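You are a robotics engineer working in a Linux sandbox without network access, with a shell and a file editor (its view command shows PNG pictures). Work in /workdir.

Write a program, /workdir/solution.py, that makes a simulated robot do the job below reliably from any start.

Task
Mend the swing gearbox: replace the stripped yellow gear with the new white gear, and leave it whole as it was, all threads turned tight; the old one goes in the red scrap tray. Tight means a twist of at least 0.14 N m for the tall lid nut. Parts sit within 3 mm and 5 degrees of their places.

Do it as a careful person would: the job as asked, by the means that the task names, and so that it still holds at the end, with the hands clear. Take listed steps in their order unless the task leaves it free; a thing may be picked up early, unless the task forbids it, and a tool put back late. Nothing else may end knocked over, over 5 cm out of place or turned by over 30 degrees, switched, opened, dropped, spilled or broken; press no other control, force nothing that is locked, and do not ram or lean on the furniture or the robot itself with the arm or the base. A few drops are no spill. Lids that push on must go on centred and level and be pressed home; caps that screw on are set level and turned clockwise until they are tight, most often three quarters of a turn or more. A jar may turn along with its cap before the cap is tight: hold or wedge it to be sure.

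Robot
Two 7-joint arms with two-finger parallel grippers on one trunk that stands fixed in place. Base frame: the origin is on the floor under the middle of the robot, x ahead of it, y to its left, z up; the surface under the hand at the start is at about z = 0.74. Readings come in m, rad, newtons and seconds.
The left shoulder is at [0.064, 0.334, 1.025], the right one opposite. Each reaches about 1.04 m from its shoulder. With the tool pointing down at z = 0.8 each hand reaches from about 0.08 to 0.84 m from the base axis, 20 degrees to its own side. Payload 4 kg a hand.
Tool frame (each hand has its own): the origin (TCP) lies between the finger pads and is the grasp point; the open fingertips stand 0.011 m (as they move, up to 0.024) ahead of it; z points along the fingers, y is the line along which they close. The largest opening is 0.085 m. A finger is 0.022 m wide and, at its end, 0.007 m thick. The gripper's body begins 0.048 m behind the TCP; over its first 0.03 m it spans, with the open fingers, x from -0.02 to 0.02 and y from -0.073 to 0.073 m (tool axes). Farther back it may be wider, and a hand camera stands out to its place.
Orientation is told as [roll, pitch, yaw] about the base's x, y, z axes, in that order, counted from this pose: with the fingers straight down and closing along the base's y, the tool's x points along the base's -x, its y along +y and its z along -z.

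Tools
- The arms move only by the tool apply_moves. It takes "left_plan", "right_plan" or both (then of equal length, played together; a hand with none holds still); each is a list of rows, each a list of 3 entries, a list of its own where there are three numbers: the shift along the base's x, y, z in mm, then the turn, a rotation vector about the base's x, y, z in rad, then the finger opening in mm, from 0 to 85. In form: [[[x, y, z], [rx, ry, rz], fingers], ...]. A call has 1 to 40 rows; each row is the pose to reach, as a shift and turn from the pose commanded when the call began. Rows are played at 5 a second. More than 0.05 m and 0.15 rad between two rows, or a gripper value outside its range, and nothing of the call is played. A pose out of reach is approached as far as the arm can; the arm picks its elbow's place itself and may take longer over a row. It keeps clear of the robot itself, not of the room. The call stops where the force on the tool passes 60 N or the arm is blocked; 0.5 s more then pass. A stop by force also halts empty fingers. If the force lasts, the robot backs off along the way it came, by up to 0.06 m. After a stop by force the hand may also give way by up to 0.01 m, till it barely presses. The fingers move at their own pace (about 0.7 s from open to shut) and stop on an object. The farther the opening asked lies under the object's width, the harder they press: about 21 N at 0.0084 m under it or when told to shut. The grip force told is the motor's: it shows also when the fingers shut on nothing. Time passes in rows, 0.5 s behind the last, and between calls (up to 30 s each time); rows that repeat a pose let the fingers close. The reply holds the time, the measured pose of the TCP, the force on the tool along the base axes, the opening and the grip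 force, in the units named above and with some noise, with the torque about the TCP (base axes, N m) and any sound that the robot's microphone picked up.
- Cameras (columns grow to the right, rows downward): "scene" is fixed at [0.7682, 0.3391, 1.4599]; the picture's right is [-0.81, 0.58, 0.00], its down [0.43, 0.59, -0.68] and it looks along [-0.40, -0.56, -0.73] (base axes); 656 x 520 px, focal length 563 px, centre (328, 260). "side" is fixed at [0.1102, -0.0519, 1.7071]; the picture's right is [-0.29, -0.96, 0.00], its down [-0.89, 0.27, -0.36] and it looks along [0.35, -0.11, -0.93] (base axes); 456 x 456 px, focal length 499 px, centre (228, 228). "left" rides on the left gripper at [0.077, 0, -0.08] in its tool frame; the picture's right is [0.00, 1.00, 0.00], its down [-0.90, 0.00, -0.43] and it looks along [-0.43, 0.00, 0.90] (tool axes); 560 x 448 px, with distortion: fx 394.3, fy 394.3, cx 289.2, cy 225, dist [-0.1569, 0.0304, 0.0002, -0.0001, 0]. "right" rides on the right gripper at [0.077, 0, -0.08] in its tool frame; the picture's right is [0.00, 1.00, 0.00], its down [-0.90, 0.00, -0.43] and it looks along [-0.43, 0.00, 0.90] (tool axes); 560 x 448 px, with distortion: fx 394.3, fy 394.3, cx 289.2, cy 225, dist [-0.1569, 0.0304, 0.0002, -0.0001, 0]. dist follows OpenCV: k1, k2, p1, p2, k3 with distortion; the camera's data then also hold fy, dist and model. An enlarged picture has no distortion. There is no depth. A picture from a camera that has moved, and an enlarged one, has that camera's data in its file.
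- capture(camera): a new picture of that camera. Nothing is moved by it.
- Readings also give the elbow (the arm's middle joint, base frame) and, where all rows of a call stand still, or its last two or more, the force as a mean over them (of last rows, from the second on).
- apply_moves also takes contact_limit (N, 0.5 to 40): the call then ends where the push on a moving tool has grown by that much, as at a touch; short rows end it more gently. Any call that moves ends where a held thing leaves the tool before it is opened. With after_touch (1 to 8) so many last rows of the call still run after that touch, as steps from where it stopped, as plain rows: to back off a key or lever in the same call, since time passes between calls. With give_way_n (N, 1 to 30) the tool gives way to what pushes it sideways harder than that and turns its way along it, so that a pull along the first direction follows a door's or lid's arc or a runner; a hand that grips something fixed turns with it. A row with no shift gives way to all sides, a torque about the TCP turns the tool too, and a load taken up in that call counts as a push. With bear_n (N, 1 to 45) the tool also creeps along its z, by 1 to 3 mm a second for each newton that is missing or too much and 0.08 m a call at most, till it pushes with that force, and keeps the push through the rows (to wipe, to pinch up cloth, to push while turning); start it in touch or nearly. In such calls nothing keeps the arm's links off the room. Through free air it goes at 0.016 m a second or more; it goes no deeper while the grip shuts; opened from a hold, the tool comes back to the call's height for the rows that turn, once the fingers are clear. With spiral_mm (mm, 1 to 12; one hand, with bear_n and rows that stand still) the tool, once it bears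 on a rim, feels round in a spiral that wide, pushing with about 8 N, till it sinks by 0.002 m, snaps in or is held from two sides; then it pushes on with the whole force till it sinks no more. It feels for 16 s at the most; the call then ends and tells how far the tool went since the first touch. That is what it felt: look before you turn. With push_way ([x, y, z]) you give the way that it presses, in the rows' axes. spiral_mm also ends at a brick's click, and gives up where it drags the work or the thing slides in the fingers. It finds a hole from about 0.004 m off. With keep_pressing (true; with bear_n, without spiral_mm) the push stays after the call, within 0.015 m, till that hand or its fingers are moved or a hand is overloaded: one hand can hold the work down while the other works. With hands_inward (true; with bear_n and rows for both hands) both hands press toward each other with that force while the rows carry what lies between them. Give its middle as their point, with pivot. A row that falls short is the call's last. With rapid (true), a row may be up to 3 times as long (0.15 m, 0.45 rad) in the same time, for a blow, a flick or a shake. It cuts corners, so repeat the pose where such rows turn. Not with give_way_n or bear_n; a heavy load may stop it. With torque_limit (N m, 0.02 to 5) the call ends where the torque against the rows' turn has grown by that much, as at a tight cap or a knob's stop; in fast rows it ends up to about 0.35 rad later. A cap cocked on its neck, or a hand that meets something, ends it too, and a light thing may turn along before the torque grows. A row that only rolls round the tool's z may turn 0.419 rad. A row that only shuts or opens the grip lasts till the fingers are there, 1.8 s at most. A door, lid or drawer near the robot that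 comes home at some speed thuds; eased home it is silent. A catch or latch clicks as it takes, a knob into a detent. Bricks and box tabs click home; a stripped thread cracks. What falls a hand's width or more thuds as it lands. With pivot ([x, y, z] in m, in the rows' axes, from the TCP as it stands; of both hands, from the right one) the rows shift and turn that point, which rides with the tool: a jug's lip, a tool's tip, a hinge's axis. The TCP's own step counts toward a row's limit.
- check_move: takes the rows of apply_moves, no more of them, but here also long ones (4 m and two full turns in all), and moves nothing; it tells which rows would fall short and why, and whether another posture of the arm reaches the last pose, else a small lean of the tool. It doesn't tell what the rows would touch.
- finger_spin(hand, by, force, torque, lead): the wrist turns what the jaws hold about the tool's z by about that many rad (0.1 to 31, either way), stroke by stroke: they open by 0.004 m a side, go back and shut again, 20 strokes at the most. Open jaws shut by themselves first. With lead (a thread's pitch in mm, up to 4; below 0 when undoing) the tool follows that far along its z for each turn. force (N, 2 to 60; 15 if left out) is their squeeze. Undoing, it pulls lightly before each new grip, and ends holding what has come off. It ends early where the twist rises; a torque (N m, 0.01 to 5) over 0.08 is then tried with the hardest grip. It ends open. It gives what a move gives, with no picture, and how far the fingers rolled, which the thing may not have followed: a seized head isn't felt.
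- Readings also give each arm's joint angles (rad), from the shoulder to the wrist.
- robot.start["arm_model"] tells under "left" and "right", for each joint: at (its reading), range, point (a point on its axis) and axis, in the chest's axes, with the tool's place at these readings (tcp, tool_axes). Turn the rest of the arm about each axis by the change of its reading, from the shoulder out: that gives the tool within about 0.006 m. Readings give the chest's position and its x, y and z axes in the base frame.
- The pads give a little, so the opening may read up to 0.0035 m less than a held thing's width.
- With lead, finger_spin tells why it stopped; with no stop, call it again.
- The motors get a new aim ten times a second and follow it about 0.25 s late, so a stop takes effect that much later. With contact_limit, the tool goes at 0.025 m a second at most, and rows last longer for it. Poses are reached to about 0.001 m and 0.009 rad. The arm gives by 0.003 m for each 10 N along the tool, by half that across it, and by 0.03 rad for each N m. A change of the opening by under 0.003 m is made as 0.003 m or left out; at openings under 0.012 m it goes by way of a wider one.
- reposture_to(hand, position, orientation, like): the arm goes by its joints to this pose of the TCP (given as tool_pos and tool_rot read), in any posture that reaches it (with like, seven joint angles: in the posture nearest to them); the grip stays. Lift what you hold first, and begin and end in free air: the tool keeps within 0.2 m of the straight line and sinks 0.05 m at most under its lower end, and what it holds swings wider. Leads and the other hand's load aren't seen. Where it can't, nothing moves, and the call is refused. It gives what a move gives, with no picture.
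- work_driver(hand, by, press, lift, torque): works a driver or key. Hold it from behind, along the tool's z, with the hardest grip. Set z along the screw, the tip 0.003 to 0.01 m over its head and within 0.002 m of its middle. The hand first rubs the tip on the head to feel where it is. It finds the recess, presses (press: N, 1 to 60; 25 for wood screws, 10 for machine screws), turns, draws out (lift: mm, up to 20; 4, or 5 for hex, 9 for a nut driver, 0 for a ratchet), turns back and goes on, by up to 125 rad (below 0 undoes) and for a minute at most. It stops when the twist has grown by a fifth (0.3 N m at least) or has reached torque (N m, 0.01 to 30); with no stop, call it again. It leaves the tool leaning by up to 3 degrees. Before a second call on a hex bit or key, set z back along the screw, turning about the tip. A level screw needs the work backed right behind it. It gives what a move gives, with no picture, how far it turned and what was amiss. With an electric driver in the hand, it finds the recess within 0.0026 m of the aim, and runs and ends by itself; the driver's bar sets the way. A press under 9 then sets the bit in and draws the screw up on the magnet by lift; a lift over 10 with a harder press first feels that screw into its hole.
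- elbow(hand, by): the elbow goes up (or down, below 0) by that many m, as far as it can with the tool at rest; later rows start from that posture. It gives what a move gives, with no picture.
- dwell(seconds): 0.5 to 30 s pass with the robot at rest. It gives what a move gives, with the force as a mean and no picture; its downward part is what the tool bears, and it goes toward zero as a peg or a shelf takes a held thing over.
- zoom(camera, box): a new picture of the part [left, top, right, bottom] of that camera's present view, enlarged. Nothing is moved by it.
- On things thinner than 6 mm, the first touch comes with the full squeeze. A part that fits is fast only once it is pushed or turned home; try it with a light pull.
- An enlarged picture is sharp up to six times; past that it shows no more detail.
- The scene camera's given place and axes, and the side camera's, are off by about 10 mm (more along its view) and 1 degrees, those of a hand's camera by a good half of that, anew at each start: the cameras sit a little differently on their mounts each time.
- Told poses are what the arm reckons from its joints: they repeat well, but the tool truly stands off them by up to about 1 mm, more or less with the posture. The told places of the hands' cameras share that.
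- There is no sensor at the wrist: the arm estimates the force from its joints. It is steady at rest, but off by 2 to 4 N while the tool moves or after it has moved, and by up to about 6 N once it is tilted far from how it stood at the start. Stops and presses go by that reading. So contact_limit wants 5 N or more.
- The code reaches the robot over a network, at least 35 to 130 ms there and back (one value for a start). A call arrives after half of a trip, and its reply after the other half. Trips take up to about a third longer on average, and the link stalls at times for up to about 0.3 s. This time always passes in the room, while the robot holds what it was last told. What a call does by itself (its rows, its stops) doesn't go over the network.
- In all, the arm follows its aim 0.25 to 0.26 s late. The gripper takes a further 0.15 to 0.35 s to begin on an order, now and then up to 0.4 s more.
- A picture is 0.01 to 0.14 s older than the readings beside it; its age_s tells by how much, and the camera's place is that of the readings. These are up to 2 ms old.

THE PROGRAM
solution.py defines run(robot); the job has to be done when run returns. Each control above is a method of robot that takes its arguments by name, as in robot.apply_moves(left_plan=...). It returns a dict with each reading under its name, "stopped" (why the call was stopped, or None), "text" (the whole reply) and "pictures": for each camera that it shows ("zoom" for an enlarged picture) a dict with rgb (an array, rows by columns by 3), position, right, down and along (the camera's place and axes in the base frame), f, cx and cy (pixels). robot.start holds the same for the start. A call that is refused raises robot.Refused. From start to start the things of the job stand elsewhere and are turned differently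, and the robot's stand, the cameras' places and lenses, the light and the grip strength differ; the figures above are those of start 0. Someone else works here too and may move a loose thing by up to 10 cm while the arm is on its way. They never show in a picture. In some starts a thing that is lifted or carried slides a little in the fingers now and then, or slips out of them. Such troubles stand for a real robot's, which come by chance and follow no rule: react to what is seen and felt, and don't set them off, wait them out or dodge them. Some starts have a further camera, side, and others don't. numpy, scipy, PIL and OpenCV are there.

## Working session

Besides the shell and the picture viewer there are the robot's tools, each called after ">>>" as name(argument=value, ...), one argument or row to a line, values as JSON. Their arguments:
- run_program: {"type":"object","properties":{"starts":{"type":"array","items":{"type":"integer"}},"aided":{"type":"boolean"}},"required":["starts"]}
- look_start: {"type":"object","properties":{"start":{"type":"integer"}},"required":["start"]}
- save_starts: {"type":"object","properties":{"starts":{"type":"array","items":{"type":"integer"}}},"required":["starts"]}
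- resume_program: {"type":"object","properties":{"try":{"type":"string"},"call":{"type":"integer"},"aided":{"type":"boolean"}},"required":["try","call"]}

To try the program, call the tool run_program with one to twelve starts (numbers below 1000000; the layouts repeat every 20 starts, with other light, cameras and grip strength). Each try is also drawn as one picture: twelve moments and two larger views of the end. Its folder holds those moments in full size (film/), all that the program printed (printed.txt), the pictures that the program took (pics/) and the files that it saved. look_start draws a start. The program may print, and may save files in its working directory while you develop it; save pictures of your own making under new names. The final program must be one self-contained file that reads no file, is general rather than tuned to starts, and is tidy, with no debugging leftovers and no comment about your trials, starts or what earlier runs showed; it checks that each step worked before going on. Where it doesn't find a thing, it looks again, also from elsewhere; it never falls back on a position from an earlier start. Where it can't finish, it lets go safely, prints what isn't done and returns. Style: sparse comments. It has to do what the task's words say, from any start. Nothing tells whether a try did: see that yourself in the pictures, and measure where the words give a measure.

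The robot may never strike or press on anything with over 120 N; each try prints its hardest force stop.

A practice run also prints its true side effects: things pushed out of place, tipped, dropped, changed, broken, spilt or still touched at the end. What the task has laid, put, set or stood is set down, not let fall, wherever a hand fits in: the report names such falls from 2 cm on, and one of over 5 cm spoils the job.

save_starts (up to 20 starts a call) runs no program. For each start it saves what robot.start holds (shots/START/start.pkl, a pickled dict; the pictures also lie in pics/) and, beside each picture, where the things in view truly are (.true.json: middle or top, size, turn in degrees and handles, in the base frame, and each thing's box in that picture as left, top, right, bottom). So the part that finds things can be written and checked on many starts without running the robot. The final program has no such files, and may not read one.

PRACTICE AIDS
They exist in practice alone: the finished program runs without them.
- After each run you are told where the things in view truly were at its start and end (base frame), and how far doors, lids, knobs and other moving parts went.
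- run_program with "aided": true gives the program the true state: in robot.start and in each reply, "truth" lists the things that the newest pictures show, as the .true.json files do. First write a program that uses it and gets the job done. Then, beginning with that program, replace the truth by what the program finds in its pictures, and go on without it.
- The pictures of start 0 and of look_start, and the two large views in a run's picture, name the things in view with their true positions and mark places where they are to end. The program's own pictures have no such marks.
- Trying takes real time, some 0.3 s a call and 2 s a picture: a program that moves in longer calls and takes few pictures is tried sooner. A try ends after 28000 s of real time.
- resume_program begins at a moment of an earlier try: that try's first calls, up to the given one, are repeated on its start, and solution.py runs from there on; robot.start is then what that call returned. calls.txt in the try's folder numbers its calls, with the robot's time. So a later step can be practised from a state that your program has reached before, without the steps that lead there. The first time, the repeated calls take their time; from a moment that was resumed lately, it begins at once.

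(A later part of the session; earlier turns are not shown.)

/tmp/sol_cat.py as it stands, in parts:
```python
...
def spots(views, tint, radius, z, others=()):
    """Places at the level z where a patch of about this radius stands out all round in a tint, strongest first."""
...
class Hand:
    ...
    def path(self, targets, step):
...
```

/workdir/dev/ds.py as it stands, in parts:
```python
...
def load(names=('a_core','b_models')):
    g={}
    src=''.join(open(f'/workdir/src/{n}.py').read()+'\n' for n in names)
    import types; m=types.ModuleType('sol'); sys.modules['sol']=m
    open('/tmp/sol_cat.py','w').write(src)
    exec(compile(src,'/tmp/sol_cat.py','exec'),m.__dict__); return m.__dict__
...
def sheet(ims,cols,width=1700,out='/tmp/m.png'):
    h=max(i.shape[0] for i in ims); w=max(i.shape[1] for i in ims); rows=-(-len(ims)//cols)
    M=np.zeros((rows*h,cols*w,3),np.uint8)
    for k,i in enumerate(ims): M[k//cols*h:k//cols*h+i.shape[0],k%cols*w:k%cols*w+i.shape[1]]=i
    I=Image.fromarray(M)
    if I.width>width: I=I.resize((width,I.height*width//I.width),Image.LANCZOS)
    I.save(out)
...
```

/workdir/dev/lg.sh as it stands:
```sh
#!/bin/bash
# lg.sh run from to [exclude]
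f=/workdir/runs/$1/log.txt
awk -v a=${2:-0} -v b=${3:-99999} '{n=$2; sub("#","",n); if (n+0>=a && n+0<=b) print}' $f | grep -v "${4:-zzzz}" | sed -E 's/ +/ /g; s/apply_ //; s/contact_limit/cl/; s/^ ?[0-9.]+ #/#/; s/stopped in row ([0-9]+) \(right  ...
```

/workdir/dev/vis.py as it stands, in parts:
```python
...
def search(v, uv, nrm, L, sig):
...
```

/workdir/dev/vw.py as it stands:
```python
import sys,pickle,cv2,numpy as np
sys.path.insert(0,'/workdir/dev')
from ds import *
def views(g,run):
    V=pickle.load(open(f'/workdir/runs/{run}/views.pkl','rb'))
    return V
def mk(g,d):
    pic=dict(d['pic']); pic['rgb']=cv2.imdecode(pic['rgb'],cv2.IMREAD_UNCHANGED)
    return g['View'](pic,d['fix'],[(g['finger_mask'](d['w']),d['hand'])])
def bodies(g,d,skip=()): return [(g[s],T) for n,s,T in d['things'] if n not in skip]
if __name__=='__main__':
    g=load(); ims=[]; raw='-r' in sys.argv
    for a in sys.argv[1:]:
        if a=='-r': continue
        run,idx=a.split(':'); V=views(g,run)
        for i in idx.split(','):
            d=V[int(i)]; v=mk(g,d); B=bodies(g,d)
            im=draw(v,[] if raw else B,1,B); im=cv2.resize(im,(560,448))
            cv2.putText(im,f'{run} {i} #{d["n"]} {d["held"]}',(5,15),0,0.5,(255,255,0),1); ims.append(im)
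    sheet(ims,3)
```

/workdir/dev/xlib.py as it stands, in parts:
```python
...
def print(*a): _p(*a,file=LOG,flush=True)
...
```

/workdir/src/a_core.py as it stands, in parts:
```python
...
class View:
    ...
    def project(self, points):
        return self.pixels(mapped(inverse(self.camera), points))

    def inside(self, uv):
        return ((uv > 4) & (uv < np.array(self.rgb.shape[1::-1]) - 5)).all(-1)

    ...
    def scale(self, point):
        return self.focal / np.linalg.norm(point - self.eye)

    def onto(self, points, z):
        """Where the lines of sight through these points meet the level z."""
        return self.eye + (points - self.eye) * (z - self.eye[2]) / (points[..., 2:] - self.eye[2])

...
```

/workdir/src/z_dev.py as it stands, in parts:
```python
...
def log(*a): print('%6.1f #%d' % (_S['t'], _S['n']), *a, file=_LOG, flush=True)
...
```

```bash
cd /workdir && W=170 dev/lg.sh 027_start48 183 200 "look \|repost" | grep -v "TRUE \(tall\|new\|blue\|str\|clu\|bla\)" | head -50; for s in 49 50 55; do echo == $s; grep -B3 -A2 "left the tool" runs/027_start$s/log.txt | sed -E 's/ +/ /g' | cut -c1-250 | grep -v "fit \|look "; done
```

```text
#183 TRUE gearbox lid (0.389, -0.157, 0.884) -90.0 0
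#183 17 {'cl': 14} [388.6 -158.1 898.2] [-0.002, 0.0, 1.581] F [-1.9 -0.7 1.3] Tz -0.04 w45.8 g18 sw-5
#183 -> take lid None [388.37 -151.64 864.24] r[-0.004, -0.0, 0.01]
#183 put lid
#184 TRUE gearbox lid (0.4, -0.13, 1.016) -91.0 0
#184 7 [399.4 -130.4 1030.1] [-0.004, -0.002, 1.571] F [1. 0.2 1. ] Tz -0.07 w45.8 g18 sw-20
#185 TRUE gearbox lid (0.4, -0.13, 1.015) -91.0 0
#186 TRUE gearbox lid (0.467, 0.072, 0.896) -59.0 0
#186 8 [466.6 71.3 909.7] [0.004, 0.003, 2.115] F [-2.3 -0.5 -0.9] Tz 0.0 w45.8 g18 sw7
#187 TRUE gearbox lid (0.467, 0.072, 0.78) -59.0 0
#187 24 {'cl': 10} [466.8 71.1 798.8] [0.004, 0.002, 2.114] F [-3.4 -1.6 -0.8] Tz 0.05 w45.8 g18 sw10
#189 TRUE gearbox lid (0.467, 0.072, 0.781) -59.0 0
#189 sight_held lid was [6.47 0.24 -33.96] r[-0.004, 0.002, -1.571]
#189 fit LID 0.24 moved [0.27 0.16 -0.18]
#189 fit LID 0.28 moved [0.01 -0.4 -0.05]
#189 -> sight_held lid 0.2793762 local [6.12 0.44 -34.01] r[0.003, 0.002, -1.57]
#189 fit BOARD 0.70 moved [0.09 0.17 0. ]
#189 fit BOARD 0.68 moved [0.17 0.24 0.02]
#189 fit PEGS 0.54 moved [0.09 -0.27 0.26]
#189 -> track board True [462.69 76.18 739.06] r[-0.0, -0.0, 0.548]
#189 lower lid
#190 TRUE gearbox lid (0.468, 0.072, 0.775) -59.0 0
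#190 3 [466.9 71.2 793.3] [0.004, 0.002, 2.114] F [-3.1 -0.1 0.2] Tz -0.04 w45.8 g18 sw9
#191 TRUE gearbox lid (0.468, 0.072, 0.771) -59.0 0
#191 6 {'cl': 6} [467.1 71.4 788.7] [0.004, 0.002, 2.114] F [-2.8 -0.8 1.8] Tz 0.04 w45.8 g18 sw9 STOP6 TOUCH
#192 TRUE gearbox lid (0.467, 0.072, 0.781) -59.0 0
#192 3 {'cl': 14} [466.3 70.8 799.3] [0.004, 0.002, 2.114] F [-1.7 0.1 -0.3] Tz -0.1 w45.8 g19 sw9
#192 -> lower lid False [462.68 75.69 765.28] r[0.001, 0.006, 0.544]
#193 2 {'cl': 10} [466.4 70.9 799.3] [0.004, 0.002, 2.114] F [-1.7 0. -0.3] Tz -0.11 w45.8 g18 sw9
#195 sight_held lid was [6.12 0.44 -34.01] r[0.003, 0.002, -1.57]
#195 fit LID 0.28 moved [-0.04 0.03 -0.06]
#195 fit LID 0.27 moved [-0.1 0.01 -0.07]
#195 -> sight_held lid 0.27554289 local [6.17 0.46 -34.07] r[0.005, 0.003, -1.57]
#195 fit BOARD 0.69 moved [0.21 0.34 -0.06]
#195 fit BOARD 0.70 moved [0.31 0.4 -0.06]
#195 fit PEGS 0.50 moved [0.09 -0.26 0.17]
#195 -> track board True [463. 76.26 739.18] r[-0.0, -0.0, 0.547]
#195 lower lid
#196 TRUE gearbox lid (0.468, 0.072, 0.775) -59.0 0
#196 3 [466.9 71.2 793.1] [0.004, 0.002, 2.114] F [-1.3 0.5 0.2] Tz -0.02 w45.8 g18 sw9
#197 TRUE gearbox lid (0.468, 0.072, 0.771) -59.0 0
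#197 6 {'cl': 6} [467. 71.5 788.8] [0.004, 0.002, 2.114] F [-1.7 0.5 1.7] Tz 0.1 w45.8 g18 sw10 STOP6 TOUCH
#198 TRUE gearbox lid (0.467, 0.072, 0.781) -59.0 0
#198 3 {'cl': 14} [466.7 71.4 799.1] [0.004, 0.002, 2.114] F [-1. 0. 0.5] Tz -0.07 w45.8 g18 sw9
#198 -> lower lid False [463.04 76.31 765.02] r[0.003, 0.007, 0.544]
#199 2 {'cl': 10} [466.6 71.4 798.9] [0.004, 0.002, 2.114] F [-0.8 0.1 0.6] Tz -0.06 w45.8 g18 sw9
== 49
 365.0 #147 apply_ 30 [373.8 -14.1 929.9] [-0.002, 0.003, 1.747] F [-1.6 1. 2.7] Tz -0.09 w20.1 g22 ey-0.16 sw16 q7 -1.94
 366.5 #148 TRUE tall lid nut (0.422, 0.055, 0.772) -48.0 0
 366.5 #148 TRUE tall lid nut (0.375, -0.014, 0.772) -3.0 0
 366.5 #148 apply_ 22 {'contact_limit': 10} [373.7 -13.7 903.1] [-0.002, 0.004, 1.749] F [-0.9 1.6 2.5] Tz -0.06 w10.5 g0 ey-0.15 sw19 q7 -1.92 heard: thud stopped in row 6 (right hand): the held thing left the tool; the commanded pose is now the mea
 366.5 #148 seek lid nut
 369.0 #149 apply_ 6 [373.7 -33.7 967. ] [0.002, 0.199, 1.569] F [-0.3 0.3 2.1] Tz -0.14 w60.5 g0 ey-0.14 sw23 q7 -2.20
--
 446.8 #205 -> take spring None [ 391.11 -150.23 865.15] r[0.001, -0.003, -0.004]
 446.8 #205 put spring
 448.7 #206 TRUE clutch spring (0.381, -0.107, 0.754) -143.0 90
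 448.7 #206 apply_ 8 [317.7 -10.7 900.9] [0.003, 0.0, 2.102] F [-1.8 1.4 0.1] Tz -0.13 w4.7 g0 ey-0.14 sw52 q7 -1.58 heard: thud stopped in row 6 (right hand): the held thing left the tool; the commanded pose is now the measured one
 448.7 #206 seek spring
 451.7 #207 apply_ 8 [317.4 -31.1 966.4] [0.0, 0.205, 1.569] F [-1.6 0.9 0. ] Tz -0.1 w60.5 g0 ey-0.13 sw54 q7 -2.19
== 50
 553.3 #245 -> take spring None [290.01 -29.24 774.32] r[-0.0, -0.0, -1.076]
 553.3 #245 put spring
 556.0 #246 TRUE clutch spring (0.365, -0.156, 0.754) -107.0 0
 556.0 #246 apply_ 11 [ 384.4 -190.4 901. ] [-0.004, -0.005, 2.677] F [-0.6 2.9 1. ] Tz -0.11 w4.8 g0 ey-0.26 sw22 q7 -0.72 heard: thud stopped in row 11 (right hand): the held thing left the tool; the commanded pose is now the measured one
 556.0 #246 seek spring
 559.8 #247 apply_ 12 [ 384.2 -210.6 966.5] [0.0, 0.198, 1.574] F [-1. 3.1 0.2] Tz -0.06 w60.1 g0 ey-0.24 sw-8 q7 -1.99
== 55
 235.8 #106 -> take lid nut None [ 390.35 -108.91 836.77] r[-0.0, -0.0, 0.005]
 235.8 #106 put lid nut
 242.9 #107 TRUE tall lid nut (0.407, 0.042, 0.774) 4.0 147
 242.9 #107 apply_ 32 [447.8 110.8 929.9] [-0.004, 0.007, 1.407] F [ 0.7 -2.4 -0.2] Tz 0.1 w10.4 g0 ey-0.04 sw44 q7 -2.23 heard: thud stopped in row 32 (right hand): the held thing left the tool; the commanded pose is now the measured one
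 242.9 #107 seek lid nut
 245.3 #108 TRUE tall lid nut (0.378, 0.027, 0.76) -69.0 81
```

```bash
cd /workdir && cat > /tmp/s.py <<'E'
import sys; sys.path.insert(0,'dev')
from vw import *
import glob,re
g=load()
for f in sorted(glob.glob('runs/026_*/log.txt')):
    gy=-250 if f.split('/')[1].endswith('t5') else -150
    print(f[14:16],end=' ')
    for l in open(f):
        m=re.search(r'RESTS (.*?) \[(.*?)\] (\S+) (\S+)',l)
        if m:
            c=np.array(m[2].split(),float)-[390,gy,740]; print('%s(%d,%d,%d)t%s'%(m[1].split()[-1][:3] if 'gear' not in m[1].split()[-1] else m[1].split()[-2][:3],*c,m[4]),end=' ')
    print()
ims=[]
for run,n0,pt in (('027_start49',207,(381,-107,754)),('027_start50',247,(365,-156,754)),('027_start55',108,(378,27,760))):
    V=views(g,run); k=0
    for d in V:
        if d['n']>=n0 and k<8:
            v=mk(g,d); uv=v.project(np.array([pt],float))[0]
            if v.inside(uv):
                h=70*v.scale(np.array(pt)); M=np.array([[120/h,0,120-uv[0]*120/h],[0,120/h,120-uv[1]*120/h]])
                ims.append(cv2.warpAffine(v.rgb.astype(np.uint8),M,(240,240),flags=cv2.INTER_CUBIC)); k+=1
    while k<8: ims.append(np.zeros((240,240,3),np.uint8)); k+=1
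sheet(ims,8,1920)
E
python3 /tmp/s.py
```

```text
11 whi(-157,41,10)t0 spr(-79,32,6)t180 lid(-11,63,50)t43 nut(20,173,32)t0 nut(-19,41,16)t81 kno(-55,-3,12)t180 yel(-13,-197,14)t0 
12 whi(-68,-19,10)t0 spr(-97,151,18)t0 lid(-34,156,30)t0 nut(36,105,9)t84 nut(-98,93,8)t81 kno(-102,241,22)t90 yel(44,-177,15)t126 
13 whi(-48,218,22)t0 lid(-31,106,29)t3 nut(7,92,20)t0 nut(-161,-138,8)t81 kno(-97,63,10)t90 yel(62,-140,10)t0 spr(-112,213,18)t0 
14 whi(-10,179,22)t0 spr(49,-4,14)t90 lid(88,189,30)t0 nut(116,233,32)t0 nut(15,53,16)t81 kno(41,387,12)t180 yel(139,-262,10)t0 
15 whi(-84,69,10)t0 spr(-33,106,6)t0 lid(12,200,30)t0 nut(57,250,32)t0 nut(42,67,28)t0 kno(-39,147,24)t0 yel(89,-205,14)t0 
16 whi(20,204,22)t0 lid(-26,197,30)t0 nut(15,127,20)t0 nut(-47,124,8)t81 kno(-22,75,20)t0 yel(19,-171,14)t0 spr(-98,216,18)t0 
2/ whi(-43,161,17)t38 lid(29,115,31)t9 nut(36,121,21)t9 nut(99,136,20)t0 kno(-74,238,10)t90 yel(-2,-174,14)t0 spr(-96,89,6)t0 
3/ whi(-58,256,18)t41 lid(11,18,90)t48 nut(31,100,20)t0 nut(76,141,33)t13 kno(-101,429,10)t90 
5/ whi(-131,-9,10)t0 lid(-13,14,87)t38 nut(27,219,32)t0 nut(137,160,8)t81 kno(-88,199,24)t0 yel(0,-4,62)t0 
6/ whi(-108,187,22)t0 lid(-115,134,18)t168 nut(-19,99,9)t83 nut(-6,161,33)t14 kno(-119,222,24)t180 yel(-94,-163,14)t0 spr(-51,180,18)t90 
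7/ whi(-70,39,10)t0 spr(-74,111,6)t90 lid(-27,123,30)t0 nut(27,227,32)t0 nut(22,98,20)t0 kno(-68,156,24)t0 yel(6,-144,14)t0 
9/ whi(-39,164,22)t0 lid(-103,110,18)t180 nut(32,204,32)t0 nut(-16,136,32)t0 kno(-130,-16,10)t90 yel(40,-244,14)t0 spr(-89,201,18)t0 
```

View /tmp/m.png

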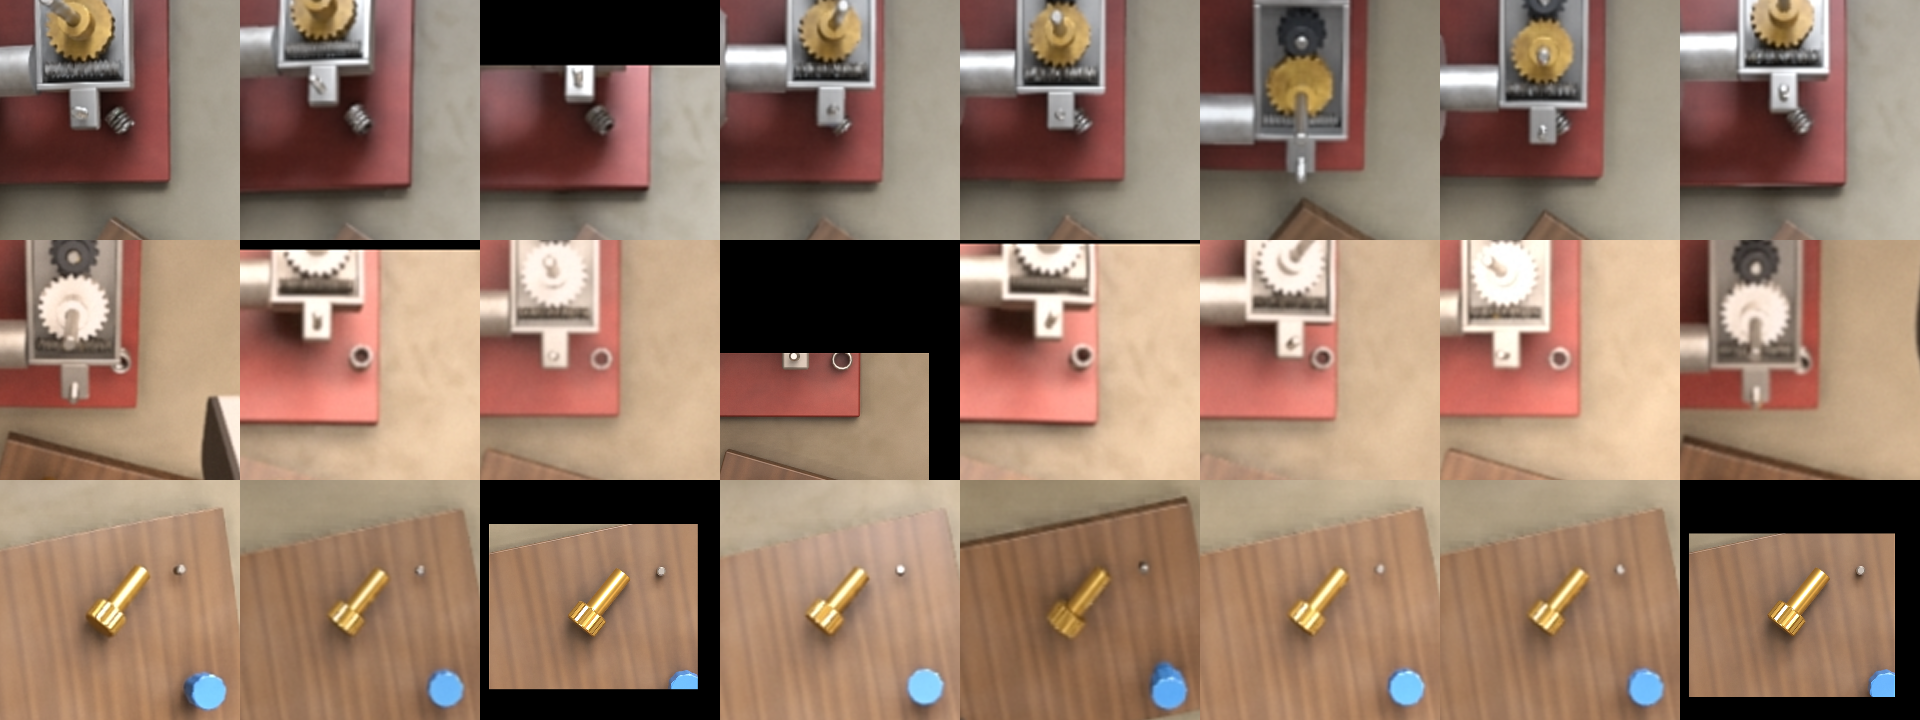

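```bash
cd /workdir && cat > dev/drops.py <<'E'
import sys,glob,re; sys.path.insert(0,'/workdir/dev')
from vw import *
KEY={'new white gear':'new','stripped yellow gear':'old','gearbox lid':'lid','tall lid nut':'nut','blue swing knob':'knob','clutch spring':'spring'}
def cases(g):
    """yields run, kind, centre, tilt, wide views, zoom views, fixed things, other centres"""
    for f in sorted(glob.glob('/workdir/runs/026_*/index.pkl')):
        run=f.split('/')[-2]; V=views(g,run); I=pickle.load(open(f,'rb'))
        wide=[mk(g,V[i]) for t,k,i in I if k=='survey']
        fixed=[(g[s],T) for n,s,T in V[-1]['things'] if n in('gearbox','board','tray')]
        Z={}
        for t,k,i in I:
            if k=='zoom': Z.setdefault((t['name'],tuple(t['centre']),t['tilt']),[]).append(i)
        for (name,c,tilt),idx in Z.items():
            yield run[9:],KEY[name],np.array(c)*1000,tilt,wide,[mk(g,V[i]) for i in idx],fixed,[(KEY[k[0]],np.array(k[1])*1000) for k in Z if k[1]!=c]
    for run,n0,kind,pt,tilt in (('027_start49',207,'spring',(381,-107,754),90),('027_start50',247,'spring',(365,-156,754),0),('027_start55',108,'nut',(378,27,760),81)):
        V=views(g,run); W=[d for d in V if d['n']>=n0]; c=np.array(pt,float)
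        vs=[mk(g,d) for d in W[:40]]
        yield run[9:],kind,c,tilt,[v for v in vs if v.focal<450][:8],[v for v in vs if v.focal>450 and v.inside(v.project(c[None]))[0]][:3],bodies(g,W[0]),[]
E
cat > /tmp/s.py <<'E'
import sys; sys.path.insert(0,'dev')
from drops import *
g=load(('a_core','b_models','c_find')); spots=g['spots']
def rough(rgb):
    return np.linalg.norm(rgb-cv2.GaussianBlur(rgb,(0,0),1.2),axis=-1)*4
def grey(rgb): return 255*rgb.min(-1)/(rgb.max(-1)+10)
def dark(rgb): return -rgb[...,0]
T={'new':[(g['white'],16)],'old':[(g['yellow'],16)],'nut':[(g['yellow'],16),(g['yellow'],12)],'knob':[(g['blue'],16),(g['blue'],10)],'lid':[(g['white'],40),(grey,40),(g['blue'],40),(g['blue'],32)],
 'spring':[(g['white'],8),(rough,8),(grey,8),(g['blue'],8),(dark,8)]}
R={}
for run,kind,c,tilt,wide,zoom,fixed,oth in cases(g):
    out=[]
    for tint,r in T[kind]:
        ranks=[]
        for v in wide:
            if not v.inside(v.project(c[None]))[0]: continue
            P=spots([v],tint,r,755,[(s,T_) for s,T_ in fixed if s is not g['BOARD'] and s is not g['TRAY']])
            near=lambda p,c,lim: np.linalg.norm(v.onto(c[None],755)[0]-p)<lim
            P=[p for p in P if 190<p[0]<600 and not any(near(p,o,55 if k=='lid' else 20) for k,o in oth)]
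            k=[i for i,p in enumerate(P) if near(p,c,max(r,10))]
            ranks.append(str(min(k[0],9)) if k else '-')
        out.append(''.join(ranks))
    R.setdefault(kind,[]).append('%s/t%d:%s'%(run,tilt,'|'.join(out)))
for k in R: print(k,*R[k],sep='  ')
E
time python3 /tmp/s.py
```

```text
new  11/t0:000000  12/t0:000-00  13/t0:0000  14/t0:0000-  15/t0:00000-  16/t0:----  2/t38:00000  3/t41:00-0  5/t0:00--0  6/t0:00---  7/t0:000000  9/t0:0000-
spring  11/t180:----9-|000000|069-41|010112|201-21  12/t0:000-0|000-1|000-0|000-0|-99--  13/t0:000-|000-|000-|000-|084-  14/t90:------|------|------|------|------  15/t0:04--41|000000|049-31|000000|900002  16/t0:-000-|-0---|-000-|-1-1-|-9---  2/t0:------|--0--0|--6--2|--1--0|--0--2  6/t90:0000-|0000-|0000-|0000-|9-1--  7/t90:------|------|------|------|------  9/t0:002-|000-|000-|000-|391-  49/t90:00--1--1|-09-9--7|001-0--0|100----0|1-9-2-0-  50/t0:-319-1-1|-0101111|-115-1-1|100000-0|90-02794
lid  11/t43:0----0|0--01-|-00-1-|-00-0-  12/t0:00000|0000-|000--|0001-  13/t3:010010|000000|-00-1-|-0----  14/t0:0000|0000|0000|0000  15/t0:0011|0000|0000|0000  16/t0:0000|1000|-010|-010  2/t9:--0--|-----|-----|-----  3/t48:---2--|0--0-1|------|------  5/t38:0---|----|----|0---  6/t168:-111-|0001-|0000-|0000-  7/t0:00111|00010|00001|00000  9/t180:20420|20010|00000|00000
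nut  11/t0:0000|-00-  11/t81:------|------  12/t84:00000-|00-00-  12/t81:000000|-00000  13/t0:------|------  13/t81:00-00|00-00  14/t0:0000|-000  14/t81:-0000-|--00--  15/t0:0000|-000  15/t0:0000--|-000--  16/t0:00-00|00-0-  16/t81:-0-00|-0-00  2/t9:-----|-----  2/t0:-000-|-000-  3/t0:00000-|-0000-  3/t13:-0000|-000-  5/t0:0000-|0000-  5/t81:-00000|-00000  6/t83:000000|0-00--  6/t14:0000-|-00--  7/t0:0000|-00-  7/t0:000---|000---  9/t0:0000|-000  9/t0:00000|00000  55/t81:0000000|000-001
knob  11/t180:000-00|000-00  12/t90:000-|-00-  13/t90:00000-|00000-  14/t180:00|00  15/t0:00000|00000  16/t0:000000|000000  2/t90:--00|-000  5/t0:--0---|--0---  6/t180:000-|000-  7/t0:000--|000--  9/t90:000-00|000-00
old  11/t0:0000  12/t126:0000  13/t0:0000  14/t0:000  15/t0:0000  16/t0:0000  2/t0:0001  5/t0:----  6/t0:00-0  7/t0:0000  9/t0:000
real	0m42.572s
user	0m41.762s
sys	0m1.384s
```

```bash
cd /workdir && cat > /tmp/s.py <<'E'
import sys; sys.path.insert(0,'dev')
from drops import *
g=load(('a_core','b_models','c_find')); ims=[]
for run,kind,c,tilt,wide,zoom,fixed,oth in cases(g):
    if (tilt>20 and kind!='new' and (kind,run) not in(('nut','12'),('nut','13'),('nut','5'),('nut','16'),('knob','13'),('knob','2'),('knob','14'),('knob','6'))) and len(zoom)>=3:
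        for v in zoom[1:3]:
            uv=v.project(c[None])[0]; h=(65 if kind=='lid' else 28 if kind!='spring' else 18)*v.scale(c); M=np.array([[120/h,0,120-uv[0]*120/h],[0,120/h,120-uv[1]*120/h]])
            im=cv2.warpAffine(v.rgb.astype(np.uint8),M,(240,240),flags=cv2.INTER_CUBIC); cv2.putText(im,f'{run} t{tilt}',(2,14),0,.5,(0,255,0),1); ims.append(im)
sheet(ims,8,1920)
E
python3 /tmp/s.py
```

```text
(no output)
```

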